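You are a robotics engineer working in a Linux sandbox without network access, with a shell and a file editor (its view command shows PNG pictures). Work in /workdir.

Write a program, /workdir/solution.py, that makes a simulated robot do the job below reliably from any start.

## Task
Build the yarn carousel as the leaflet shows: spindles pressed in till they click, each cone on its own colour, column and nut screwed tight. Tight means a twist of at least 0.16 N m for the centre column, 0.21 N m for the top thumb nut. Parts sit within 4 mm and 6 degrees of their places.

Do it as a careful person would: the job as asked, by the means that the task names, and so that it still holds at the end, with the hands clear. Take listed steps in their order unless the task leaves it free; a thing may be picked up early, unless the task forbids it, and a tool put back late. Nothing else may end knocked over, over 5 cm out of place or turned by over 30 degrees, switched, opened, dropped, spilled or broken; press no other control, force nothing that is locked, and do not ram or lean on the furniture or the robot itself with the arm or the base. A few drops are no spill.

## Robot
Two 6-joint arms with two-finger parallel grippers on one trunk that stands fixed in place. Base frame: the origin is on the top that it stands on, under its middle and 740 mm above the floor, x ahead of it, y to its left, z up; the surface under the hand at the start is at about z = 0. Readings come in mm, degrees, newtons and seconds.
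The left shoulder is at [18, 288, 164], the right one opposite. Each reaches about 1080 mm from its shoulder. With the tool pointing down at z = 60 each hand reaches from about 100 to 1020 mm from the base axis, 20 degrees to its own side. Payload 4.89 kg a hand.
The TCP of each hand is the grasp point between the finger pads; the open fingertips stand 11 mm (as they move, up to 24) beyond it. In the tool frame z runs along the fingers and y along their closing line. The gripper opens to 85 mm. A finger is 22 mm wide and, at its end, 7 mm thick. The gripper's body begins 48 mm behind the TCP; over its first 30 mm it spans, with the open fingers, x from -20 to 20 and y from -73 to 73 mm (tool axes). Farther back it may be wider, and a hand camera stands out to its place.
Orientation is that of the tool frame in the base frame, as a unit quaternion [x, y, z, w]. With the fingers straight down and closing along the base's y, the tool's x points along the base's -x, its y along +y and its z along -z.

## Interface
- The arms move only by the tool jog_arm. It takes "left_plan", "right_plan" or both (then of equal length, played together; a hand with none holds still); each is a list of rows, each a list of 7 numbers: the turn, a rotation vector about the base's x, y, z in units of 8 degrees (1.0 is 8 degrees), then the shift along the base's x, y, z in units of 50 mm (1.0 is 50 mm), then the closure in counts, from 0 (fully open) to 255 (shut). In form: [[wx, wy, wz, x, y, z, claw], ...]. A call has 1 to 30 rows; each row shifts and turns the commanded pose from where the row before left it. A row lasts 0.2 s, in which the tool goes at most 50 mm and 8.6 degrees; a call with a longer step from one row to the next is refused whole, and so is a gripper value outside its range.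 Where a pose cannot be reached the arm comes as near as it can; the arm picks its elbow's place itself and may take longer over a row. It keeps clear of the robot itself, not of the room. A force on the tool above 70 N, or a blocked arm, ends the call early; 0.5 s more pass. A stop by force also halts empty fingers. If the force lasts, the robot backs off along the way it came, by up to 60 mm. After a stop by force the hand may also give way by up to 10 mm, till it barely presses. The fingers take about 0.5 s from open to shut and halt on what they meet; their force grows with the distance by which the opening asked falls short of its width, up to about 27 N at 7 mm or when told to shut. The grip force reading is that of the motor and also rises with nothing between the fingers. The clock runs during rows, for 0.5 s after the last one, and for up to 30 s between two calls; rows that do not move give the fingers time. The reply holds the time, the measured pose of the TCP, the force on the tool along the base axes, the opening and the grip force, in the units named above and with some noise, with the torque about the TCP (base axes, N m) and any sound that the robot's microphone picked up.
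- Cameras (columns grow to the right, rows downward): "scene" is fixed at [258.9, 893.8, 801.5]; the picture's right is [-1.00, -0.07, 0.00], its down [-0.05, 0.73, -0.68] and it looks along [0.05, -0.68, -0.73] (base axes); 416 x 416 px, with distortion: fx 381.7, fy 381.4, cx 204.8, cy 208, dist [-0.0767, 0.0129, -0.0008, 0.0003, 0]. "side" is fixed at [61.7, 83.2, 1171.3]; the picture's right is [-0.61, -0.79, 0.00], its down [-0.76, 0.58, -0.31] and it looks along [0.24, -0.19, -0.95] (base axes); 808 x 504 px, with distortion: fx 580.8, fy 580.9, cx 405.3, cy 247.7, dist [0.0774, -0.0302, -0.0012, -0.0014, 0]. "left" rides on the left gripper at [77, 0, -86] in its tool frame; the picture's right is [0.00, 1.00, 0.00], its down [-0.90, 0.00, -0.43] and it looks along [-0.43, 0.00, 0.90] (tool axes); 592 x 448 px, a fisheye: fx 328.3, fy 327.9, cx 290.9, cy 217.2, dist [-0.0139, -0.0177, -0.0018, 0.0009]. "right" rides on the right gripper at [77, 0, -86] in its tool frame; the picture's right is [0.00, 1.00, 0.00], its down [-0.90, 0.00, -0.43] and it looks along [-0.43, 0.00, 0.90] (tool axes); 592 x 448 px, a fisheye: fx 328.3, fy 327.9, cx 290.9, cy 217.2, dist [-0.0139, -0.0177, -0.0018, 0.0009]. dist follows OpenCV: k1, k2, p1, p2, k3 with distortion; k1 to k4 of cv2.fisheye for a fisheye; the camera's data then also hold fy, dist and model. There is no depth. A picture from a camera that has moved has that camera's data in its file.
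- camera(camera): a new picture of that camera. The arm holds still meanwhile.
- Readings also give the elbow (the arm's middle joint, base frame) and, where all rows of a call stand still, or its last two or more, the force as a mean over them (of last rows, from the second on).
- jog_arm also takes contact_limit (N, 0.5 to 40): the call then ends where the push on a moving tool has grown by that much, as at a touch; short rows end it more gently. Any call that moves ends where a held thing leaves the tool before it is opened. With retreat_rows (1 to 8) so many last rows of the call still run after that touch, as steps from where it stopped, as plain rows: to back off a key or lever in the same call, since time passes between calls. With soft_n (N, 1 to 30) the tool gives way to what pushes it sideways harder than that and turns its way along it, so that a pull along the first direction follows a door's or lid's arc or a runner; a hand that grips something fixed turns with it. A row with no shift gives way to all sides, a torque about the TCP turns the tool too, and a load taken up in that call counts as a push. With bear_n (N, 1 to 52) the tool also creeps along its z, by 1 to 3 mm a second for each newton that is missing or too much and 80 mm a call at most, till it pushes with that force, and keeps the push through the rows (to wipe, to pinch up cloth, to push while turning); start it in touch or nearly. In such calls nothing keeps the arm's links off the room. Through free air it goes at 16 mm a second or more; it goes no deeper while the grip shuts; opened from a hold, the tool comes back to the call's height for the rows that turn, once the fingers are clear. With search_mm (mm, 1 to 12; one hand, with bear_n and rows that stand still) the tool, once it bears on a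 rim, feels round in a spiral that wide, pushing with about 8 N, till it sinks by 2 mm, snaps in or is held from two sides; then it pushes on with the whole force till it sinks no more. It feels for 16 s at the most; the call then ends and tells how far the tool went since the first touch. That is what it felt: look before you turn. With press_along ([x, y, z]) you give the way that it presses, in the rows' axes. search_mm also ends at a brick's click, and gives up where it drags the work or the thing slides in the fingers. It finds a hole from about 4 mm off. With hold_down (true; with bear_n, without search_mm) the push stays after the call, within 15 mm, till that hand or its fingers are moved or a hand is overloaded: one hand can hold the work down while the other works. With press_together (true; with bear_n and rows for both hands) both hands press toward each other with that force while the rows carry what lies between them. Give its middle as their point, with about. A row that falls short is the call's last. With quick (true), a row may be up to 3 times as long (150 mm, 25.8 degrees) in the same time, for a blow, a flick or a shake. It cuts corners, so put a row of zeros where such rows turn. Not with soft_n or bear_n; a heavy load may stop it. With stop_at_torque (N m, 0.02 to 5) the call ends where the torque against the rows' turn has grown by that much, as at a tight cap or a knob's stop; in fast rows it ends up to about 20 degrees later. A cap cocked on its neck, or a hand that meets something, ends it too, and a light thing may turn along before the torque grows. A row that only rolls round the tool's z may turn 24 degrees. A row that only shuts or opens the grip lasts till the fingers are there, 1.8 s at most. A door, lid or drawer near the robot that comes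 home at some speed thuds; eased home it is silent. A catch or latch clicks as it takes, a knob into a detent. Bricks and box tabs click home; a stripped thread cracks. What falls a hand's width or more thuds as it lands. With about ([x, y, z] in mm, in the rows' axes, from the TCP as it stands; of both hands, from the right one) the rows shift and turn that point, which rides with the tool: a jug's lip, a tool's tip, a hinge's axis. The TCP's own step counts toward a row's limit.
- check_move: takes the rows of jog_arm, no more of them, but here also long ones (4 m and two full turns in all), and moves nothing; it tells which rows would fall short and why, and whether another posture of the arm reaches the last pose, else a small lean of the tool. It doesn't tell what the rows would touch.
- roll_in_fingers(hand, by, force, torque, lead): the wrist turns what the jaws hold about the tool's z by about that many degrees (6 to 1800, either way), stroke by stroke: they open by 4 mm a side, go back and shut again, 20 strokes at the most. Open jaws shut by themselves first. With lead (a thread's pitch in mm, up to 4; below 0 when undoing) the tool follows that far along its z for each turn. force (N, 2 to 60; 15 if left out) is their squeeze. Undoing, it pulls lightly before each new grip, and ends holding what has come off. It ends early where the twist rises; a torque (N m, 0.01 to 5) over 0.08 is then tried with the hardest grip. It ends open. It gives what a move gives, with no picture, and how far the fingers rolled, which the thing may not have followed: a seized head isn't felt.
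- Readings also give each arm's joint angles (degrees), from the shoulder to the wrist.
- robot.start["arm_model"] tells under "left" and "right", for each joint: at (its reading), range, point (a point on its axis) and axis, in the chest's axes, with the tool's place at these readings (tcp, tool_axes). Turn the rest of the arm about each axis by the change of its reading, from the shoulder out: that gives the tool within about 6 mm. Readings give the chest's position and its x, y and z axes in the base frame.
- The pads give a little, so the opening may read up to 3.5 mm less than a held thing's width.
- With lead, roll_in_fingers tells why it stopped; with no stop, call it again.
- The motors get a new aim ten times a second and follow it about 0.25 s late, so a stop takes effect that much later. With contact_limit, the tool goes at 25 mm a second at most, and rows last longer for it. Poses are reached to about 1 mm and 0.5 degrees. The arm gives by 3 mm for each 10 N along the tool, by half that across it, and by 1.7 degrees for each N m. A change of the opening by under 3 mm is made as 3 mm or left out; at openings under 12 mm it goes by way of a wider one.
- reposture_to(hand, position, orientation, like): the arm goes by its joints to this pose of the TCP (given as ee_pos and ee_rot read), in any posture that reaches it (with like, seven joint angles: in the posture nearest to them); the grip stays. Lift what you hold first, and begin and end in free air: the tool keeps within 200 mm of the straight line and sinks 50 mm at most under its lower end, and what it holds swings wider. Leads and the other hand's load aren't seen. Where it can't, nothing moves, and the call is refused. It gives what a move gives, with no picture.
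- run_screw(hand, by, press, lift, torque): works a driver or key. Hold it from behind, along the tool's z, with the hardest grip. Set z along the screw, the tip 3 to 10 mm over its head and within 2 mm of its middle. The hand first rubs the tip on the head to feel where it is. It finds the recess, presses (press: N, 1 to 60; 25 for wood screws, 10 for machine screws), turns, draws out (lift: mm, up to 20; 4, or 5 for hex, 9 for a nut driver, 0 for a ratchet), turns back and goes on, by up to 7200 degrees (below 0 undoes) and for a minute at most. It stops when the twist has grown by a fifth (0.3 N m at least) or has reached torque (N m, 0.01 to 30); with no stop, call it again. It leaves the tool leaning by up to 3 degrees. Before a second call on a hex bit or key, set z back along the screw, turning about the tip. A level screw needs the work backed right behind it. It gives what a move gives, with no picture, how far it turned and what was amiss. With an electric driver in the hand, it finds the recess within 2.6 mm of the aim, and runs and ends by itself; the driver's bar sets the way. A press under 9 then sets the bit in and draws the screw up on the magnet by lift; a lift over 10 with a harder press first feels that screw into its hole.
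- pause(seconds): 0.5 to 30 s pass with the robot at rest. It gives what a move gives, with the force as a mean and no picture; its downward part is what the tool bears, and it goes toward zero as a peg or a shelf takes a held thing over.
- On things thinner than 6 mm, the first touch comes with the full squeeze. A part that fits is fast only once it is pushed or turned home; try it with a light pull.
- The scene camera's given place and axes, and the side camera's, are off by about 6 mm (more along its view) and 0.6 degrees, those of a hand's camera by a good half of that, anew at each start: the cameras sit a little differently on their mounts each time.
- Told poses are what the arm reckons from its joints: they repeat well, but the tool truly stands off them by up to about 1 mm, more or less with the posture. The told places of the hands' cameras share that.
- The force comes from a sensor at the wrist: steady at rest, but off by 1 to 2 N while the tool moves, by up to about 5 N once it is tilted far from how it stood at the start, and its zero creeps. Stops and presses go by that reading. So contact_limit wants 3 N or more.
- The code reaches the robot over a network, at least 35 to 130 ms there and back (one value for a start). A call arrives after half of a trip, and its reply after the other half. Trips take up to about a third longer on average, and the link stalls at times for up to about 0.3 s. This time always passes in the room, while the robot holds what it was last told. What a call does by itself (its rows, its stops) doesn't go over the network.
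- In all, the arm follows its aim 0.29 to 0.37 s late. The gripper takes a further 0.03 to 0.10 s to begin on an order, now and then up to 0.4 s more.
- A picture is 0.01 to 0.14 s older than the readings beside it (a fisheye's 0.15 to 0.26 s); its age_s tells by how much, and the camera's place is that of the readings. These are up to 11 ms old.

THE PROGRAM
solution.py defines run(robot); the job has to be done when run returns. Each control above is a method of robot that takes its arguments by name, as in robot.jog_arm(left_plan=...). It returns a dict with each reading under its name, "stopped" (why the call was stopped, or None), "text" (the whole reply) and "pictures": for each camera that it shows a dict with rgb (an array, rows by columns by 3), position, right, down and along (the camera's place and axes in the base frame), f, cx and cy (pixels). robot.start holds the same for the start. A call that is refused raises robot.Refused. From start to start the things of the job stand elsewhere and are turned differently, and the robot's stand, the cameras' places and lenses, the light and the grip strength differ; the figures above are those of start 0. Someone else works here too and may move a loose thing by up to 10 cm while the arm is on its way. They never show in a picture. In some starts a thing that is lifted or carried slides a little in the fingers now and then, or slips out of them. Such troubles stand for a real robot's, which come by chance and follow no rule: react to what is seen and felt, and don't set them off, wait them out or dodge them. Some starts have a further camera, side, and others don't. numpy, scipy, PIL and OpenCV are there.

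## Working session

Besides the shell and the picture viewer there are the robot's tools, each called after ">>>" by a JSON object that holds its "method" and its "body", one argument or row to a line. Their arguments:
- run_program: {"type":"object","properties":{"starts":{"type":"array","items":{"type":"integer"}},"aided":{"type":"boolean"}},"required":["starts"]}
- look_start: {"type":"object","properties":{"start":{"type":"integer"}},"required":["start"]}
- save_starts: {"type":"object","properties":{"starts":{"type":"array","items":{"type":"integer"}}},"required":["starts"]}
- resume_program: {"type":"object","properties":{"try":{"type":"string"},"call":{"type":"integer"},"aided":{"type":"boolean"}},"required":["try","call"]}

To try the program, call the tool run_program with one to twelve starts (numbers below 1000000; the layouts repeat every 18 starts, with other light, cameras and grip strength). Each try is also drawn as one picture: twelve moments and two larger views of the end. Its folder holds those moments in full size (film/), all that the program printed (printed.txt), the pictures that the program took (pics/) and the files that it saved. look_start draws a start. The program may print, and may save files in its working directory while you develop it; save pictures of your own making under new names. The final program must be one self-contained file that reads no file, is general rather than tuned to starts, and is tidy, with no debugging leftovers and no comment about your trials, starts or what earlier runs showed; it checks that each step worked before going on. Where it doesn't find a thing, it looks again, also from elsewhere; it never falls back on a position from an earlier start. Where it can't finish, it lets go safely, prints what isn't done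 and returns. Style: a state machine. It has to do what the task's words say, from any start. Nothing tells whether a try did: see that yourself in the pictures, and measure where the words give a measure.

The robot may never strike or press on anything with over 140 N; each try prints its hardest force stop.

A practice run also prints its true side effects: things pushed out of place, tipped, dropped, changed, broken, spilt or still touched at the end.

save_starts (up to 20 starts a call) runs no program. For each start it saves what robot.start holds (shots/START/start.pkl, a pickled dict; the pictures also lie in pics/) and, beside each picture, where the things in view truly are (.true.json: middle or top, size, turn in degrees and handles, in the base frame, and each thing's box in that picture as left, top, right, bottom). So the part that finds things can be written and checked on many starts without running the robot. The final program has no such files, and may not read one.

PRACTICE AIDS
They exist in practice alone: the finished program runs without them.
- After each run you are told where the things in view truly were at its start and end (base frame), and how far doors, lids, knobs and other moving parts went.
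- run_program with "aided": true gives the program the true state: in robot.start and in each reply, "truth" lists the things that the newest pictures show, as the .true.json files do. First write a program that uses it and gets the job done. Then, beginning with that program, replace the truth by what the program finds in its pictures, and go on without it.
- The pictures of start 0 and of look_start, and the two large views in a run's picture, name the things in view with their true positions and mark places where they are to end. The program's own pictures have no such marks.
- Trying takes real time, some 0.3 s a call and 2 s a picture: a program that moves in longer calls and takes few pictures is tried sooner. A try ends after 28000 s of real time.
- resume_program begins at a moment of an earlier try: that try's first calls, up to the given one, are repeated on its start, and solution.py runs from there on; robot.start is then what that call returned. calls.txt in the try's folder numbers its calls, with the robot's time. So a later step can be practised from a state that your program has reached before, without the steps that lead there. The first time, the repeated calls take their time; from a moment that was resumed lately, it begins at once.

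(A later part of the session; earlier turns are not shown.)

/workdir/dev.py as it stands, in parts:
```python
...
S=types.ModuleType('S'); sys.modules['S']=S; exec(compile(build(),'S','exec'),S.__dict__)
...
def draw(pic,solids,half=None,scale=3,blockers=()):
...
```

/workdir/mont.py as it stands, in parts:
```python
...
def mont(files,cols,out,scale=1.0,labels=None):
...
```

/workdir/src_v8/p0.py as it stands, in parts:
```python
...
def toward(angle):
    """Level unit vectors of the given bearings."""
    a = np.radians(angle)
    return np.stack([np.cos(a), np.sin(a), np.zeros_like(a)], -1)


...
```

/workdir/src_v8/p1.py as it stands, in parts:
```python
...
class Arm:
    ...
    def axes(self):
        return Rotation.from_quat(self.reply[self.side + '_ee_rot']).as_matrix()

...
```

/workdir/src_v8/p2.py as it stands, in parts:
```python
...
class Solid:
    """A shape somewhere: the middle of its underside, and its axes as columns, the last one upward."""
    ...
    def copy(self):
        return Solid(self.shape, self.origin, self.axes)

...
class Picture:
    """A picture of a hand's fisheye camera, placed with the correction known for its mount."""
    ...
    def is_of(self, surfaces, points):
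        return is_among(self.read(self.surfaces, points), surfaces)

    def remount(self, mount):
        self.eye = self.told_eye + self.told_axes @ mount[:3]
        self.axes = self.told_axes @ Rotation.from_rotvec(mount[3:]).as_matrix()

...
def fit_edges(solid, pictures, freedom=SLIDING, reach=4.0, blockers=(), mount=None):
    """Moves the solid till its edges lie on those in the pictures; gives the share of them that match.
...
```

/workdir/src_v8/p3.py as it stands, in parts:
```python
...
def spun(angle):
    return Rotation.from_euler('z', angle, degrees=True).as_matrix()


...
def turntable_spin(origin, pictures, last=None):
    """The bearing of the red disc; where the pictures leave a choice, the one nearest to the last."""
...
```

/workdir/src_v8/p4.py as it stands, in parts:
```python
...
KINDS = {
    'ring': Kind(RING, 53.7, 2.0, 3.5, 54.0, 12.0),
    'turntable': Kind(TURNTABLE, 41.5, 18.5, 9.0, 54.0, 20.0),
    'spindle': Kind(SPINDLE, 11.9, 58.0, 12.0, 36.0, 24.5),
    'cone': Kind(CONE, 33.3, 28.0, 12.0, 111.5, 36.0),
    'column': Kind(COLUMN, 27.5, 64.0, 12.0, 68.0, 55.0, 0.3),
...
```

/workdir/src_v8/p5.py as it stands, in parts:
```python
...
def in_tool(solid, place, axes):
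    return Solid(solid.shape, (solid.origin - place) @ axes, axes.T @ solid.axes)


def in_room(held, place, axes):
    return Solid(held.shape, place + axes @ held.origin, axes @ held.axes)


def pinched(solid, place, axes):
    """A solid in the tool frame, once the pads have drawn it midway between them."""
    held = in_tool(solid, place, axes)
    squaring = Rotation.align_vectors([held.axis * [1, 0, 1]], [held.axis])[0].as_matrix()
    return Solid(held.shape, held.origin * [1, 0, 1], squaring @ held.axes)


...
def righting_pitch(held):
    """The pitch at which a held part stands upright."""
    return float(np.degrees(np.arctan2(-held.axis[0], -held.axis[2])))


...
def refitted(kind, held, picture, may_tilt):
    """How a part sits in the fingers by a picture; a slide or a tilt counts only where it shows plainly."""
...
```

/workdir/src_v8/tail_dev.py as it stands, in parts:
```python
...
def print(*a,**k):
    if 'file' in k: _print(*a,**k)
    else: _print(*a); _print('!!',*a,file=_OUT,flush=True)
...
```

View /workdir/v/b126.png

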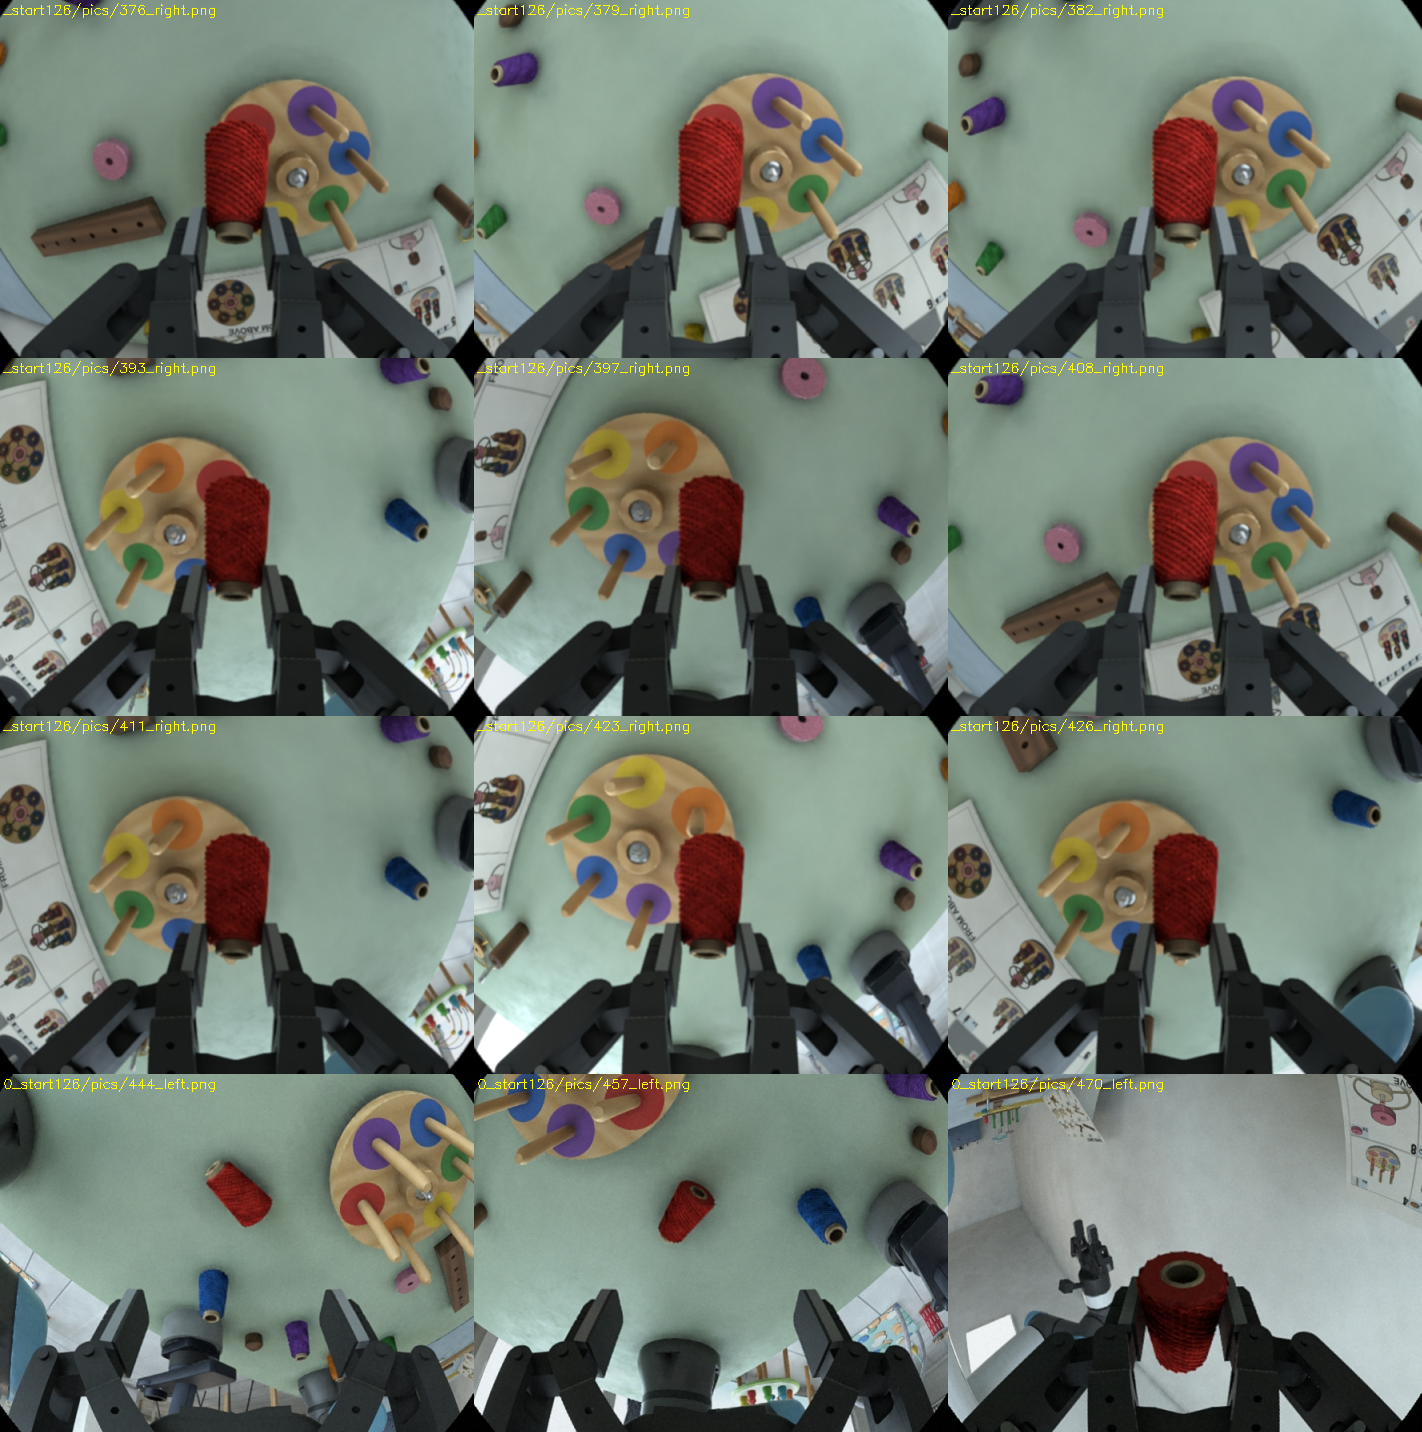

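```bash
cd /workdir && cat dev.py; sed -n '/^class Picture/,/^def fit_edges/p' src/p2.py; sed -n '/^def fit_edges/,$p' src/p2.py; sed -n '/^SURFACE/,/^class Picture/p' src/p2.py; cat src/tail_dev.py | head -70
```

```text
import os,glob,pickle,cv2,numpy as np,types
def build(parts=None):
    parts=parts or sorted(glob.glob('/workdir/src/p[0-9].py'))
    return ''.join(open(p).read() for p in parts)
import sys
S=types.ModuleType('S'); sys.modules['S']=S; exec(compile(build(),'S','exec'),S.__dict__)
from data import logs
from mont import mont
def P(e,mount=None): return S.Picture(e['pic'],np.zeros(6) if mount is None else mount,e['place'],e['axes'],e['opening'])
def tr(e,name): return [t for t in e['truth'] if name in t['name']]
def draw(pic,solids,half=None,scale=3,blockers=()):
    im=cv2.resize(np.clip(pic.rgb[:,:,::-1]*130/np.percentile(pic.rgb,70),0,255).astype(np.uint8),None,fx=scale,fy=scale,interpolation=cv2.INTER_CUBIC)
    for s in solids:
        p,_=s.edges(pic.eye); ok=pic.shows(p,blockers)
        for (u,v),o in zip((pic.project(p)+.5)*scale-.5,ok):
            if abs(u)<1e4 and abs(v)<1e4: cv2.circle(im,(int(round(u*16)),int(round(v*16))),16,(0,0,255) if o else (255,128,0),-1,cv2.LINE_AA,4)
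    if half:
        c=((pic.project(solids[0].point([0,0,solids[0].shape.height/2]))+.5)*scale).astype(int); h=half*scale
        im=cv2.copyMakeBorder(im,h,h,h,h,0)[max(c[1],0):c[1]+2*h,max(c[0],0):c[0]+2*h]
    return im
class Picture:
    """A picture of a hand's fisheye camera, placed with the correction known for its mount."""

    def __init__(self, data, mount, tcp, tool_axes, opening, tint=None):
        self.rgb = np.asarray(data['rgb'], np.float32)
        self.focus, self.centre = np.array([data['f'], data['fy']]), np.array([data['cx'], data['cy']])
        self.distortion = np.asarray(data['dist'], float)
        self.told_eye = np.asarray(data['position'], float)
        self.told_axes = Rotation.from_matrix(np.array([data['right'], data['down'], data['along']]).T).as_matrix()
        self.remount(mount)
        self.tcp, self.tool_axes = tcp, tool_axes
        self.clear = self.clear_of_hand(opening)
        luma = self.rgb @ np.float32([0.3, 0.55, 0.15])
        planes = np.dstack([luma, 1.3 * (self.rgb[..., 0] - luma), 1.1 * (self.rgb[..., 2] - luma)])
        self.smooth = cv2.GaussianBlur(planes, (0, 0), 0.7) * np.float32(120.0 / np.percentile(luma, 70))
        self.sort_surfaces(tint)

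    def clear_of_hand(self, opening):
        """The pixels that show the room, and neither the hand nor the frame's rim."""
        clear = np.zeros(self.rgb.shape[:2], np.uint8)
        cv2.circle(clear, tuple(int(c) for c in self.centre), 315, 1, -1)
        clear[:5] = clear[-6:] = clear[:, :5] = clear[:, -6:] = 0
        balls = hand_balls(opening)
        balls = balls[(np.abs(balls[:, 0]) < 30) & (balls[:, 2] > -100)]
        centres = self.tcp + balls[:, :3] @ self.tool_axes.T
        radii = self.focus[0] * (balls[:, 3] + 1.0) / np.linalg.norm(centres - self.eye, axis=1)
        for (u, v), radius in zip(self.project(centres), radii):
            cv2.circle(clear, (int(u), int(v)), int(radius + 1), 0, -1)
        return clear.astype(bool)

    def sort_surfaces(self, tint):
        """Measures each pixel's look against the mat's, and names the surface that it is most like."""
        soft = cv2.GaussianBlur(self.rgb, (0, 0), 0.9) + 4.0
        looks = np.log(np.dstack([soft[..., 0] / soft[..., 1], soft[..., 2] / soft[..., 1], soft.mean(-1)]))
        if tint is None:
            ground = grid_points((100, 500), (-400, 550), 12.0)
            tint = np.median(self.read(looks, ground[self.shows(ground)]), 0)[:2]
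        sample = looks[::4, ::4][self.clear[::4, ::4]]
        mat = np.r_[tint, np.percentile(sample[:, 2], 65)]
        for _ in range(2):
            alike = np.linalg.norm(sample[:, :2] - mat[:2], axis=1) < 0.05
            if alike.mean() > 0.03:
                mat = np.median(sample[alike], 0)
        self.tint, self.looks = mat[:2], (looks - mat).astype(np.float32)
        known = np.float32([look for name in SURFACE_NAMES for look in SURFACES[name]]) * LOOK_WEIGHTS
        names = np.uint8([i for i, name in enumerate(SURFACE_NAMES) for _ in SURFACES[name]])
        self.surfaces = names[((self.looks * LOOK_WEIGHTS) @ known.T - (known ** 2).sum(1) / 2).argmax(-1)]
        self.surfaces[~self.clear] = UNSEEN

    def read(self, image, points):
        pixels = np.rint(self.project(points)).astype(int)
        return image[np.clip(pixels[..., 1], 0, image.shape[0] - 1), np.clip(pixels[..., 0], 0, image.shape[1] - 1)]

    def is_of(self, surfaces, points):
        return is_among(self.read(self.surfaces, points), surfaces)

    def remount(self, mount):
        self.eye = self.told_eye + self.told_axes @ mount[:3]
        self.axes = self.told_axes @ Rotation.from_rotvec(mount[3:]).as_matrix()

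    def project(self, points):
        local = (points - self.eye) @ self.axes
        off = np.hypot(local[..., 0], local[..., 1]) + 1e-9
        angle = np.arctan2(off, local[..., 2])
        square, k = np.minimum(angle, 1.3) ** 2, self.distortion
        bent = angle * (1 + square * (k[0] + square * (k[1] + square * (k[2] + square * k[3]))))
        return local[..., :2] * (bent / off)[..., None] * self.focus + self.centre

    def shows(self, points, blockers=()):
        """Which of the points are in the frame, and hidden neither by the fingers nor by the blockers."""
        seen = self.read(self.clear, points)
        for solid in blockers:
            seen &= ~solid.hides(points, self.eye, margin=1.5)
        return seen

    def edge_offsets(self, pixels, normals, reach):
        """From each pixel along its normal: the way to the most likely edge, and that edge's strength."""
        offsets = np.arange(-reach - 1.0, reach + 1.01, 0.5)
        sideways = normals[:, ::-1] * [1, -1]
        profile = 0.0
        for side in (-1.0, 0.0, 1.0):
            at = ((pixels + side * sideways)[:, None] + offsets[:, None] * normals[:, None]).astype(np.float32)
            profile = profile + cv2.remap(self.smooth, at[..., 0], at[..., 1], cv2.INTER_CUBIC) / 3
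        slope, offsets = np.linalg.norm(profile[:, 2:] - profile[:, :-2], axis=-1), offsets[1:-1]
        before, here, after = slope[:, :-2], slope[:, 1:-1], slope[:, 2:]
        merit = np.sqrt(here) * ((here >= before) & (here > after)) * np.exp(-0.5 * (offsets[1:-1] / reach) ** 2)
        best = (np.arange(len(pixels)), merit.argmax(1))
        bend = np.minimum(before[best] - 2 * here[best] + after[best], -1e-6)
        return (offsets[1:-1][best[1]] + 0.25 * np.clip((before[best] - after[best]) / bend, -1, 1),
                here[best] * (merit[best] > 0))


SLIDING = np.diag([30.0, 30.0, 0.0, 0.0, 0.0, 0.5])
TUMBLING = np.diag([30.0, 30.0, 3.0, 0.2, 0.2, 0.5])
MOUNT_SPREAD = np.array([3.0, 3.0, 3.0, 0.007, 0.007, 0.007])


def fit_edges(solid, pictures, freedom=SLIDING, reach=4.0, blockers=(), mount=None):
def fit_edges(solid, pictures, freedom=SLIDING, reach=4.0, blockers=(), mount=None):
    """Moves the solid till its edges lie on those in the pictures; gives the share of them that match.

    The columns of freedom are the shifts and turns it may make, each as long as is likely;
    it keeps its spin, unless that shows in its marks.
    Misses count in pixels, or from close by in steps of half a millimetre.
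    A mount that is given is corrected in place, along with the solid.
    """
    basis = np.zeros((12, freedom.shape[1] + 6))
    basis[:6, :-6] = freedom
    if not any(x or y for x, y, _, _ in solid.shape.marks):
        basis[3:6] -= np.outer(solid.axis, solid.axis @ basis[3:6])
    moved = np.zeros(basis.shape[1])
    if mount is not None:
        basis[6:, -6:] = np.diag(MOUNT_SPREAD)
        moved[-6:] = mount / MOUNT_SPREAD
    for reach in np.maximum(reach * 0.72 ** np.arange(8), 1.5):
        slopes, misses, strengths = [], [], []
        for picture in pictures:
            points, across = solid.edges(picture.eye)
            seen = picture.shows(points, blockers)
            if not seen.any():
                continue
            points, across = points[seen], across[seen]
            pixels = picture.project(points)
            normals = unit(picture.project(points + 0.1 * across) - pixels)
            grain = max(1.0, 0.55 * picture.focus[0] / np.linalg.norm(solid.middle - picture.eye))
            gain = np.stack([((picture.project(points + 0.1 * e) - pixels) * normals).sum(1) / (0.1 * grain)
                             for e in np.eye(3)], 1)
            slopes.append(np.c_[gain, np.cross(points - solid.origin, gain), -gain @ picture.axes,
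                                -np.cross(points - picture.eye, gain) @ picture.axes] @ basis)
            miss, strength = picture.edge_offsets(pixels, normals, reach * grain)
            misses.append(miss / grain)
            strengths.append(strength)
        if sum(map(len, misses)) < 12:
            return 0.0
        slopes, misses, strengths = np.vstack(slopes), np.concatenate(misses), np.concatenate(strengths)
        trust, step = np.clip((strengths - 2.0) / 8.0, 0.0, 1.0), np.zeros(len(moved))
        for scale in (1.0, 0.5, 0.3):
            weights = trust / (1 + ((misses - slopes @ step) / (scale * reach)) ** 2) ** 2
            step = np.linalg.solve(slopes.T @ (weights[:, None] * slopes) + np.eye(len(moved)),
                                   slopes.T @ (weights * misses) - moved)
        moved += step
        change = basis @ step
        solid.origin = solid.origin + change[:3]
        solid.axes = Rotation.from_rotvec(change[3:6]).as_matrix() @ solid.axes
        if mount is not None:
            mount += change[6:]
            for picture in pictures:
                picture.remount(mount)
    return float(((np.abs(misses) < 1.0) & (strengths > 4.0)).mean())

SURFACES = {
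    'mat': [(0, 0, 0.1), (0, 0.01, -0.25), (-0.01, 0.03, -0.6)],
    'white': [(0.07, 0.1, 0.45), (0.07, 0.11, 0.05)],
    'dark': [(0.05, 0.17, -0.6), (0.05, 0.15, -1.2)],
    'wood': [(0.27, -0.22, 0.0), (0.3, -0.2, -0.5), (0.3, -0.1, -1.0), (0.2, -0.12, -0.5), (0.42, -0.22, -0.9)],
    'pink': [(0.47, 0.23, -0.15), (0.33, 0.2, -0.55)],
    'red': [(1.5, -0.1, -1.1), (1.0, 0.05, -0.5), (0.75, 0.05, -0.2), (0.85, -0.1, -1.3)],
    'orange': [(0.66, -1.1, -0.7), (0.56, -0.55, -0.15), (0.58, -0.65, -0.9)],
    'yellow': [(0.24, -1.3, -0.6), (0.2, -0.75, 0.0), (0.2, -0.7, -0.7)],
    'green': [(-0.7, -0.65, -1.1), (-0.42, -0.37, -0.4), (-0.4, -0.35, -1.2)],
    'blue': [(-0.7, 0.7, -0.9), (-0.35, 0.6, -0.3), (-0.35, 0.45, -1.2)],
    'purple': [(0.55, 0.92, -0.85), (0.4, 0.7, -0.25), (0.33, 0.6, -1.2)],
}
SURFACE_NAMES = list(SURFACES)
UNSEEN = len(SURFACES)
LOOK_WEIGHTS = np.float32([1.0, 0.7, 0.3])


def is_among(labels, surfaces):
    return np.array([name in surfaces for name in SURFACE_NAMES] + [False])[labels]


class Picture:

import pickle as _pk, time as _time, traceback as _tb
np.set_printoptions(precision=1,suppress=True,linewidth=200)
CAP=[1000]; _LOG=[]; _J=[None]; _TR=[None]; _OUT=open('trace.txt','w')
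def _p(*a): print(*a,file=_OUT,flush=True)
_print=print
def print(*a,**k):
    if 'file' in k: _print(*a,**k)
    else: _print(*a); _print('!!',*a,file=_OUT,flush=True)
_look=Arm.look
def _l(self):
    r=self.call(self.robot.camera,camera=self.side); d=r['pictures'][self.side]; j=_J[0]
    if r.get('heard'): _p('      0 camera heard:',r['heard'])
    p=dict(d); p['rgb']=cv2.imencode('.png',d['rgb'])[1]
    import copy
    _LOG.append(dict(tag=j.state,part=j.part.name if j.part else None,side=self.side,pic=p,truth=r.get('truth'),place=self.place,axes=self.axes,opening=self.opening,mount=self.mount.copy(),tint=self.tint,
        held=None if j.held is None else (j.held.origin.copy(),j.held.axes.copy()),foot=None if j.table.foot is None else j.table.foot.origin.copy(),
        parts={q.name:(q.home,None if q.solid is None else (q.solid.origin.copy(),q.solid.axes.copy())) for q in j.table.parts}))
    if len(_LOG)%20==0: _pk.dump(_LOG,open('log.pkl','wb'))
    _TR[0]=r.get('truth'); _p('   pic',len(_LOG)-1)
    return Picture(d,self.mount,self.place,self.axes,self.opening,self.tint)
Arm.look=_l
class _R:
    def __init__(s,r): s.r=r; s.start=r.start; s.Refused=r.Refused; s.n=0; s.checks=0
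    def __getattr__(s,k):
        f=getattr(s.r,k)
        def g(**a):
            s.n+=1; o=f(**a)
            if k=='check_move':
                s.checks+=1
                if 'short' in o['text']: _p('      check',[x[:130] for x in o['text'].split('\n') if 'short' in x])
            elif k!='camera':
                h='left' if ('left_plan' in a or a.get('hand')=='left') else 'right'
                ex=[x[:150] for x in o['text'].split('\n') if not x.startswith(('t:','left_','right_','chest','stops so','left joints','right joints'))]
                opts={q:v for q,v in a.items() if 'plan' not in q and q!='hand'}
                if ex or opts: _p('     ',s.n,h,o['t'],o[h+'_ee_pos'],'F',o[h+'_wrist_force'],'op',o[h+'_opening'],list(opts.values()),' / '.join(ex).replace('the force on the tool changed by as much as was asked; the commanded pose now lies on the row\'s line, as far along as the tool got','CONTACT'))
            return o
        return g
class _Job(Job):
    def step(s,state):
        if s.robot.n>CAP[0]: raise RuntimeError('dev cap')
        s.state=state.__name__; t=_time.process_time()
        _p(s.robot.n,s.state,s.part.name if s.part else '',s.arm.side,s.arm.pose)
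        try: return super().step(state)
        finally:
            if s.held is not None and s.state in('take','align','insert','probe','receive','slide_home','press'): _p('      held',s.held.origin,round(np.degrees(np.arctan2(-s.held.axis[0],-s.held.axis[2])),1),'under',round(s.underside(),1),'op',s.arm.opening)
            if s.state=='search': _p('      found',None if s.part.solid is None else (s.part.solid.origin,s.part.solid.axis*100))
            if s.state=='calibrate': _p([(a.mount[:3],np.degrees(a.mount[3:])*10) for a in s.arms])
            if _time.process_time()-t>3: _p('      cpu',round(_time.process_time()-t))
def run(robot):
    j=_J[0]=_Job(_R(robot))
    try: j.run()
    except Exception: print(_tb.format_exc()[-1500:])
    _pk.dump(_LOG,open('log.pkl','wb'))
```

```bash
cd /workdir && cat > t25.py <<'E'
import json,sys,cv2,numpy as np
from dev import S,draw
from mont import mont
np.set_printoptions(precision=1,suppress=True,linewidth=200)
def load(run,n,side,opening,tint=None):
    d=json.load(open(f'runs/{run}/pics/{n:03d}_{side}.json')); d['rgb']=cv2.imread(f'runs/{run}/pics/{n:03d}_{side}.png')[:,:,::-1]
    C=np.array([d['right'],d['down'],d['along']]).T
    a=np.arctan2(.43,.9); T=np.array([[0,1,0],[-np.cos(a),0,-np.sin(a)],[-np.sin(a),0,np.cos(a)]]).T
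    R=C@T.T; tcp=np.array(d['position'])-R@[77,0,-86]
    return S.Picture(d,np.zeros(6),tcp,R,opening,tint)
if __name__=='__main__':
    run='040_start126'
    tint=np.median([load(run,n,'right',85).tint for n in (30,34,37,41,44)],0); print(tint)
    o=np.array([372.,73,20]); ims=[]
    for n in (268,297,336,376,379,382,393,397,408,411,423,426):
        p=load(run,n,'right',33 if n>370 else 12,tint)
        angles=np.arange(0,360,1.5); per=[]
        for i,c in enumerate(S.COLOURS):
            pts=o+16*S.UP+S.SOCKET_CIRCLE*S.toward(angles+60.*i)[:,None]+22*S.toward(np.arange(0,360,15.))
            per.append(p.is_of((c,),pts).sum(1))
        per=np.array(per); s=S.turntable_spin(o,[p],171.)
        g=S.Solid(S.TURNTABLE,o.copy(),S.spun(171.)); sh=S.fit_edges(g,[p],reach=5.)
        print(n,p.tcp,'spin',s,'votes at it',per[:,int(s/1.5)],'at 171',per[:,114],'edge fit from 171',round(g.spin,1),g.origin,round(sh,2))
        pal=np.uint8([[120,160,120],[255,255,255],[40,40,40],[90,140,190],[200,150,255],[0,0,255],[0,130,255],[0,255,255],[0,200,0],[255,60,0],[200,0,160],[0,0,0]])
        ims.append(pal[p.surfaces])
    mont(ims,4,'v/c126.png',0.55)
E
python3 t25.py; sed -n '/^COLOURS/,/^class Solid/p' src/p2.py | head -70; grep -n "TURNTABLE =" -A6 src/p2.py
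```

```text
[-0.1 -0.1]
268 [408.9 121.4 142.8] spin 232.5 votes at it [12 21 21 21 24 19] at 171 [0 0 0 0 0 0] edge fit from 171 172.7 [372.8  74.2  20. ] 0.74
297 [347.1 128.1 143.3] spin 234.0 votes at it [21 22 21 20 20 24] at 171 [0 0 0 0 0 0] edge fit from 171 173.8 [372.5  73.6  20. ] 0.74
336 [310.5  77.3 142.5] spin 234.0 votes at it [22 18 21  6  0 17] at 171 [0 0 0 0 0 0] edge fit from 171 173.2 [372.9  73.3  20. ] 0.71
376 [335.5  19.5 186.3] spin 217.5 votes at it [17  0  5 12 10 12] at 171 [0 0 0 0 0 0] edge fit from 171 172.3 [374.5  72.3  20. ] 0.38
379 [324.   32.3 186.3] spin 204.0 votes at it [15  0  8 16  9 11] at 171 [5 0 0 6 3 2] edge fit from 171 168.5 [374.2  71.5  20. ] 0.37
382 [316.4  44.2 185.9] spin 204.0 votes at it [20  0  8 16 12 12] at 171 [6 0 0 6 3 2] edge fit from 171 170.2 [373.8  71.1  20. ] 0.41
393 [316.7  44.3 186.8] spin 223.5 votes at it [24 22 20 15  0  0] at 171 [24  0  0  0  0  0] edge fit from 171 163.2 [372.1  74.4  20. ] 0.58
397 [328.   28.9 186.8] spin 223.5 votes at it [24 20 21 18 12  3] at 171 [14  0  0  0  0  0] edge fit from 171 163.1 [370.2  73.7  20. ] 0.62
408 [327.2  29.  187.5] spin 207.0 votes at it [16  0  2 13 11 12] at 171 [4 0 0 5 4 2] edge fit from 171 171.2 [374.2  71.2  20. ] 0.41
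411 [316.9  42.8 187.2] spin 208.5 votes at it [21 21 22 22  5  0] at 171 [24  5  4  4  4  0] edge fit from 171 174.1 [372.3  74.4  20. ] 0.32
423 [316.9  42.2 187.6] spin 190.5 votes at it [24 17 19 19 16 13] at 171 [15  9  8  6  5  4] edge fit from 171 172.3 [370.4  73.3  20. ] 0.27
426 [310.8  60.1 187. ] spin 190.5 votes at it [24 21 22 15  5  0] at 171 [24  7  7  7  1  0] edge fit from 171 172.3 [372.8  74.2  20. ] 0.3
COLOURS = ('red', 'orange', 'yellow', 'green', 'blue', 'purple')
SOCKET_CIRCLE = 62.0
SOCKETS = SOCKET_CIRCLE * toward(60.0 * np.arange(6))


@dataclass(frozen=True)
class Shape:
    """A part's form about its own axis.

    drums: (z0, r0, z1, r1) that make its outline, the main one first
    marks: circles (x, y, z, r) that show from above
    extra: drums that take room but have no plain outline
    band: how far inside and outside of the outline its colour is sampled
    smooth: whether the drums merge, so that only their common outline shows
    rests: the slopes of its axis at which it can come to rest after a fall
    leans: further slopes, for when it comes to lean on something
    """
    drums: tuple
    marks: tuple = ()
    extra: tuple = ()
    band: float = 4.0
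    smooth: bool = False
    rests: tuple = (90, 0)
    leans: tuple = (68,)

    @property
    def height(self):
        return max(drum[2] for drum in self.drums + self.extra)

    @property
    def waist(self):
        """The height of the main drum's middle."""
        return (self.drums[0][0] + self.drums[0][2]) / 2

    @property
    def radius(self):
        return max(drum[1] for drum in self.drums + self.extra)

    @property
    def squat(self):
        return self.height < self.radius


FOOT = Shape(((0, 79.9, 9, 79.9),), extra=((9, 78, 12, 78), (12, 10, 54, 10), (54, 4, 68, 4)), band=8.0)
RACK = Shape(((0, 20, 260, 20),), band=7.0)
RING = Shape(((1, 27, 7, 27),), ((0, 0, 7.5, 10.3),))
TURNTABLE = Shape(((0, 87.7, 15.5, 87.7), (16, 20.7, 33, 20.7)),
                  ((0, 0, 33.5, 10.3),) + tuple((x, y, 16.3, 24.0) for x, y, _ in SOCKETS), band=8.0,
                  rests=(90,), leans=(78,))
SPINDLE = Shape(((12.5, 6, 82.7, 6), (82.7, 6, 87, 3.8), (1, 4, 12.5, 4)), extra=((0, 3, 1, 4),),
                band=2.5, smooth=True, leans=(20, 42, 66))
CONE = Shape(((5.5, 19.5, 57.5, 14.5), (58.5, 9.25, 64, 9.25)), ((0, 0, 64, 6.5),), ((0, 12, 5.5, 12),),
             rests=(90, -5.5), leans=(-30, 25, 65))
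COLUMN = Shape(((0.7, 13.6, 84.4, 13.6), (85, 4, 127, 4)), leans=(-20, 20, 45))
GUIDE = Shape(((1, 20, 15, 20),), ((0, 0, 15.5, 4.7),), ((5, 55, 11, 55),), rests=(90, 81))
PAD = Shape(((1, 24, 15, 24),), ((0, 0, 15.5, 4.5),))
NUT = Shape(((0, 15.9, 18.2, 15.9), (18.2, 15.9, 25, 9.3)), smooth=True, rests=(90, 0, -41, -90))


@dataclass
class Solid:
52:TURNTABLE = Shape(((0, 87.7, 15.5, 87.7), (16, 20.7, 33, 20.7)),
53-                  ((0, 0, 33.5, 10.3),) + tuple((x, y, 16.3, 24.0) for x, y, _ in SOCKETS), band=8.0,
54-                  rests=(90,), leans=(78,))
55-SPINDLE = Shape(((12.5, 6, 82.7, 6), (82.7, 6, 87, 3.8), (1, 4, 12.5, 4)), extra=((0, 3, 1, 4),),
56-                band=2.5, smooth=True, leans=(20, 42, 66))
57-CONE = Shape(((5.5, 19.5, 57.5, 14.5), (58.5, 9.25, 64, 9.25)), ((0, 0, 64, 6.5),), ((0, 12, 5.5, 12),),
58-             rests=(90, -5.5), leans=(-30, 25, 65))
```

View /workdir/v/c126.png

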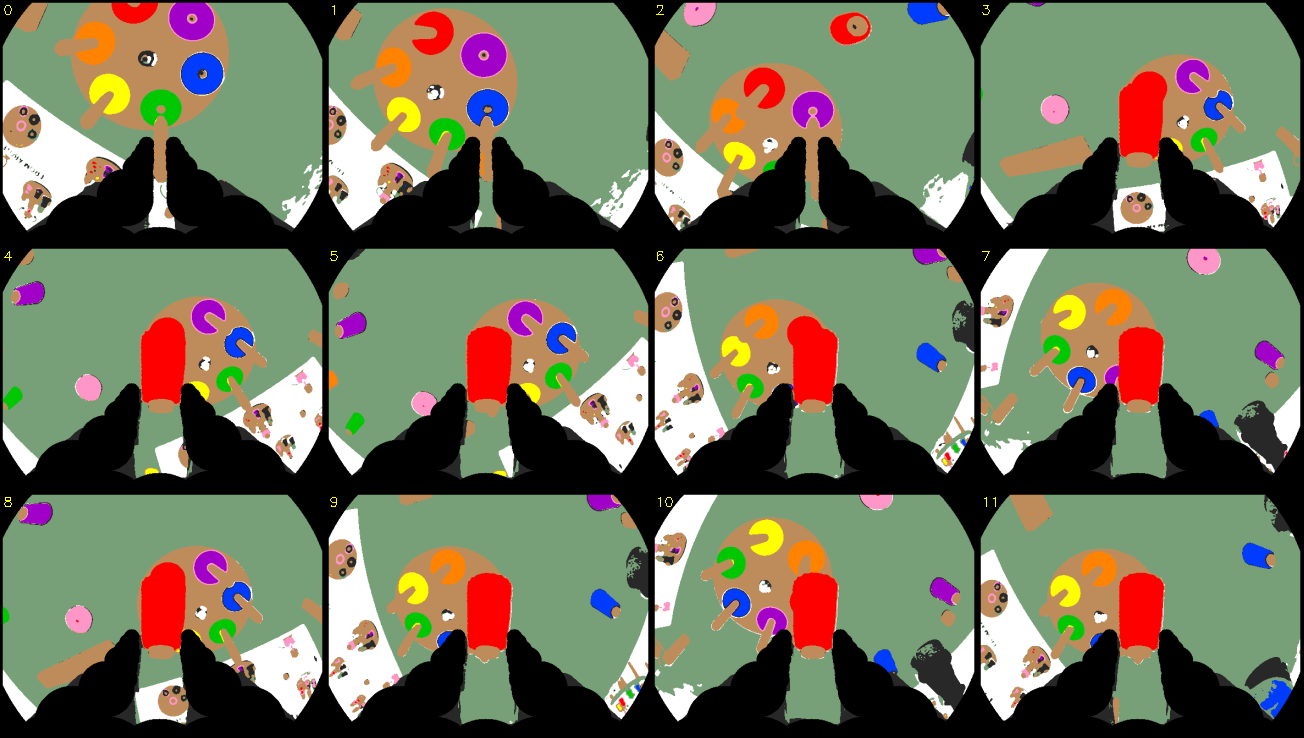

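```bash
cd /workdir && cat > t26.py <<'E'
from t25 import *
run='040_start126'
tint=np.median([load(run,n,'right',85).tint for n in (30,34,37,41,44)],0)
o=np.array([372.,73,20]); ims=[]
for n in (336,365,370,376,379,382,393,397,408,411,423,426):
    p=load(run,n,'right',33 if n>370 else 12 if n<360 else 55,tint)
    g=S.Solid(S.TURNTABLE,o.copy(),S.spun(S.turntable_spin(o,[p],200.))); sh=S.fit_edges(g,[p],reach=8.)
    print(n,p.tcp,round(g.spin,1),g.origin,round(sh,2))
    if n in (336,370,376,379,382,393,408,423): ims.append(draw(p,[g],half=115,scale=2))
mont(ims,4,'v/d126.png',0.8)
E
python3 t26.py
```

```text
336 [310.5  77.3 142.5] -126.8 [372.9  73.3  20. ] 0.73
365 [218.8  32.1 111.4] -128.8 [372.9  74.   20. ] 0.79
370 [218.2  30.   51.6] -128.6 [373.2  73.8  20. ] 0.81
376 [335.5  19.5 186.3] -142.2 [374.7  72.1  20. ] 0.68
379 [324.   32.3 186.3] -154.7 [374.2  71.2  20. ] 0.68
382 [316.4  44.2 185.9] -154.9 [373.8  70.8  20. ] 0.66
393 [316.7  44.3 186.8] -136.8 [372.1  74.4  20. ] 0.58
397 [328.   28.9 186.8] -136.9 [370.2  73.7  20. ] 0.64
408 [327.2  29.  187.5] -152.6 [374.4  71.   20. ] 0.68
411 [316.9  42.8 187.2] -152.5 [371.9  74.4  20. ] 0.59
423 [316.9  42.2 187.6] -170.3 [370.3  73.5  20. ] 0.65
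426 [310.8  60.1 187. ] -170.4 [372.7  74.3  20. ] 0.57
```

View /workdir/v/d126.png

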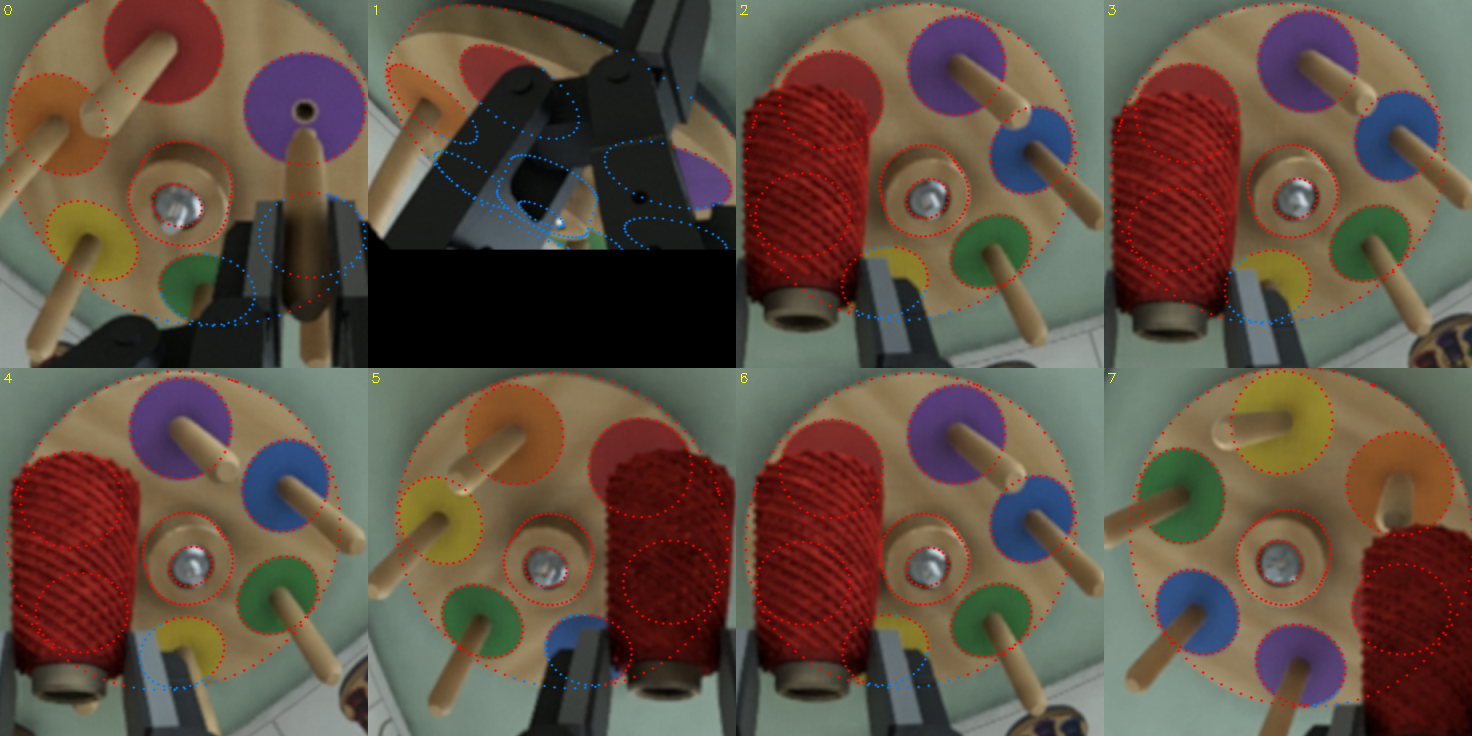

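```bash
cd /workdir && cat > t27.py <<'E'
from t25 import *
run='040_start126'
tint=np.median([load(run,n,'right',85).tint for n in (30,34,37,41,44)],0)
pics=[load(run,n,'right',85,tint) for n in (48,52,55,59)]
foot=S.Solid(S.FOOT,np.array([372.,73,0])); mount=np.zeros(6)
S.fit_edges(foot,pics,reach=16.,mount=mount); print(S.fit_edges(foot,pics,mount=mount),foot.origin,mount[:3],np.degrees(mount[3:]))
def L(n,op):
    p=load(run,n,'right',op,tint); p.remount(mount); return p
p=L(370,55); cone=S.Solid(S.CONE,np.array([218.,31,0])); print(S.fit_edges(cone,[p]),cone.origin)
held=S.pinched(cone,p.tcp,p.tool_axes); print(held.origin)
kind=S.KINDS['cone']
if __name__=='__main__':
  for n in (376,379,382,393,408,423,426,512,527):
    p=L(n,30); out=[]
    for slide in np.arange(0,37,1.5):
        last=S.in_room(held,p.tcp,p.tool_axes); g=S.Solid(S.CONE,last.origin-slide*S.UP,last.axes); axes=p.tool_axes
        shifts=[np.r_[s,0,0,0] for s in (0.25*axes[:,0],0.4*axes[:,1],0.2*S.UP)]
        out.append(S.fit_edges(g,[p],np.array(shifts+[np.zeros(6),np.r_[0,0,0,0.1*g.axis]]).T,reach=3.))
    print(n,'best slide',1.5*np.argmax(out),(np.array(out)*100).astype(int),'refitted',S.refitted(kind,held,p,True).origin)
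E
python3 t27.py
```

```text
0.9423076923076923 [371.7  71.6   0. ] [-1.1 -1.9 -1.1] [0.1 0.1 0.1]
0.963963963963964 [217.9  31.1   0. ]
[-0.9  0.  51.6]
376 best slide 28.5 [24 20 25 25 28 26 25 23 18 22 27 25 36 34 30 31 30 30 34 43 42 33 33 23 16] refitted [-0.9  0.  51.6]
379 best slide 30.0 [21 13 16 14 21 22 20 22 17 22 24 22 25 28 22 25 27 32 35 34 50 41 42 37 37] refitted [-0.9  0.  51.6]
382 best slide 30.0 [16 13 20 16 24 21 22 24 17 21 25 23 25 27 28 29 36 42 44 36 53 39 39 40 37] refitted [-0.9  0.  51.6]
393 best slide 30.0 [ 8  3  8  7 11 14 10 12 13 14 14 14 22 21 16 22 20 20 30 27 35 32 27 26 26] refitted [-0.9  0.  51.6]
408 best slide 31.5 [21 17 20 22 21 23 19 20 17 21 22 20 27 24 21 24 32 33 39 36 42 42 41 39 37] refitted [-0.9  0.  51.6]
423 best slide 30.0 [ 6  6  4 11  7 13 11 11 12 10 13 20 22 25 16 18 23 15 30 24 35 31 28 31 29] refitted [-0.9  0.  51.6]
426 best slide 30.0 [ 8  4  6  7 10 14 11 10 15 14 11 16 20 22 16 22 24 22 36 31 39 28 32 25 25] refitted [-0.9  0.  51.6]
512 best slide 31.5 [10  9  2  3  1  7  8  5  6  8  5  5  4  9  7  9 14 13 15 20 18 25 24 21 18] refitted [-0.9  0.  51.6]
527 best slide 0.0 [82 68 57 45 30 20 38 28 24 24 32 28 29 32 28 29 33 31 30 36 33 36 33 37 35] refitted [-0.7 -0.3 51.7]
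```

```bash
cd /workdir && cat > t28.py <<'E'
from t27 import *
ims=[]
for n in (376,382,393,423):
    p=L(n,30); last=S.in_room(held,p.tcp,p.tool_axes); axes=p.tool_axes; res=[]
    for slide in np.arange(18,40,3.):
      for tilt in np.arange(-24,25,6.):
        pads=p.tcp+axes[:,2]*18
        turn=S.Rotation.from_rotvec(np.radians(tilt)*axes[:,1]).as_matrix()
        g=S.Solid(S.CONE,pads+turn@(last.origin-slide*S.UP-pads),turn@last.axes)
        res.append((S.fit_edges(g,[p],np.diag([2,2,2,.05,.05,0]),reach=4.),slide,tilt,g))
    res.sort(key=S.FIRST,reverse=True)
    for sh,sl,t,g in res[:3]:
        h=S.in_tool(g,p.tcp,axes); print(n,round(sh,2),sl,t,h.origin,round(S.righting_pitch(h),1),h.axis*100)
    ims.append(draw(p,[res[0][3]],half=110,scale=2))
p=L(527,33); ims.append(draw(p,[S.in_room(held,p.tcp,p.tool_axes)],half=110,scale=2))
p=L(370,55); ims.append(draw(p,[cone],half=110,scale=2))
mont(ims,3,'v/e126.png',1)
E
python3 t28.py
```

```text
0.9423076923076923 [371.7  71.6   0. ] [-1.1 -1.9 -1.1] [0.1 0.1 0.1]
0.963963963963964 [217.9  31.1   0. ]
[-0.9  0.  51.6]
376 0.69 24.0 24.0 [24.3  1.7 70.9] 26.3 [-44.3  -2.8 -89.6]
376 0.58 27.0 24.0 [24.9  1.6 72.1] 24.9 [-42.   -2.3 -90.7]
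376 0.53 30.0 18.0 [18.   0.6 76.8] 15.5 [-26.7  -0.1 -96.4]
382 0.59 36.0 24.0 [27.3  0.5 82.6] 23.5 [-39.9  -2.  -91.7]
382 0.58 24.0 24.0 [23.8  1.7 69.5] 25.3 [-42.8  -2.1 -90.3]
382 0.57 39.0 24.0 [27.2  0.3 84.5] 24.2 [-41.   -2.3 -91.2]
393 0.52 24.0 24.0 [23.3  1.8 70.6] 25.8 [-43.5  -2.7 -90. ]
393 0.48 30.0 18.0 [18.   0.7 78.2] 17.3 [-29.8  -1.4 -95.4]
393 0.46 30.0 24.0 [25.   2.2 73.4] 22.7 [-38.5  -3.9 -92.2]
423 0.5 30.0 24.0 [24.6  2.3 73.3] 20.8 [-35.5  -3.9 -93.4]
423 0.46 24.0 24.0 [23.1  2.2 70.7] 25.4 [-42.8  -4.3 -90.3]
423 0.42 30.0 18.0 [18.4  0.7 78.5] 17.8 [-30.6  -1.4 -95.2]
```

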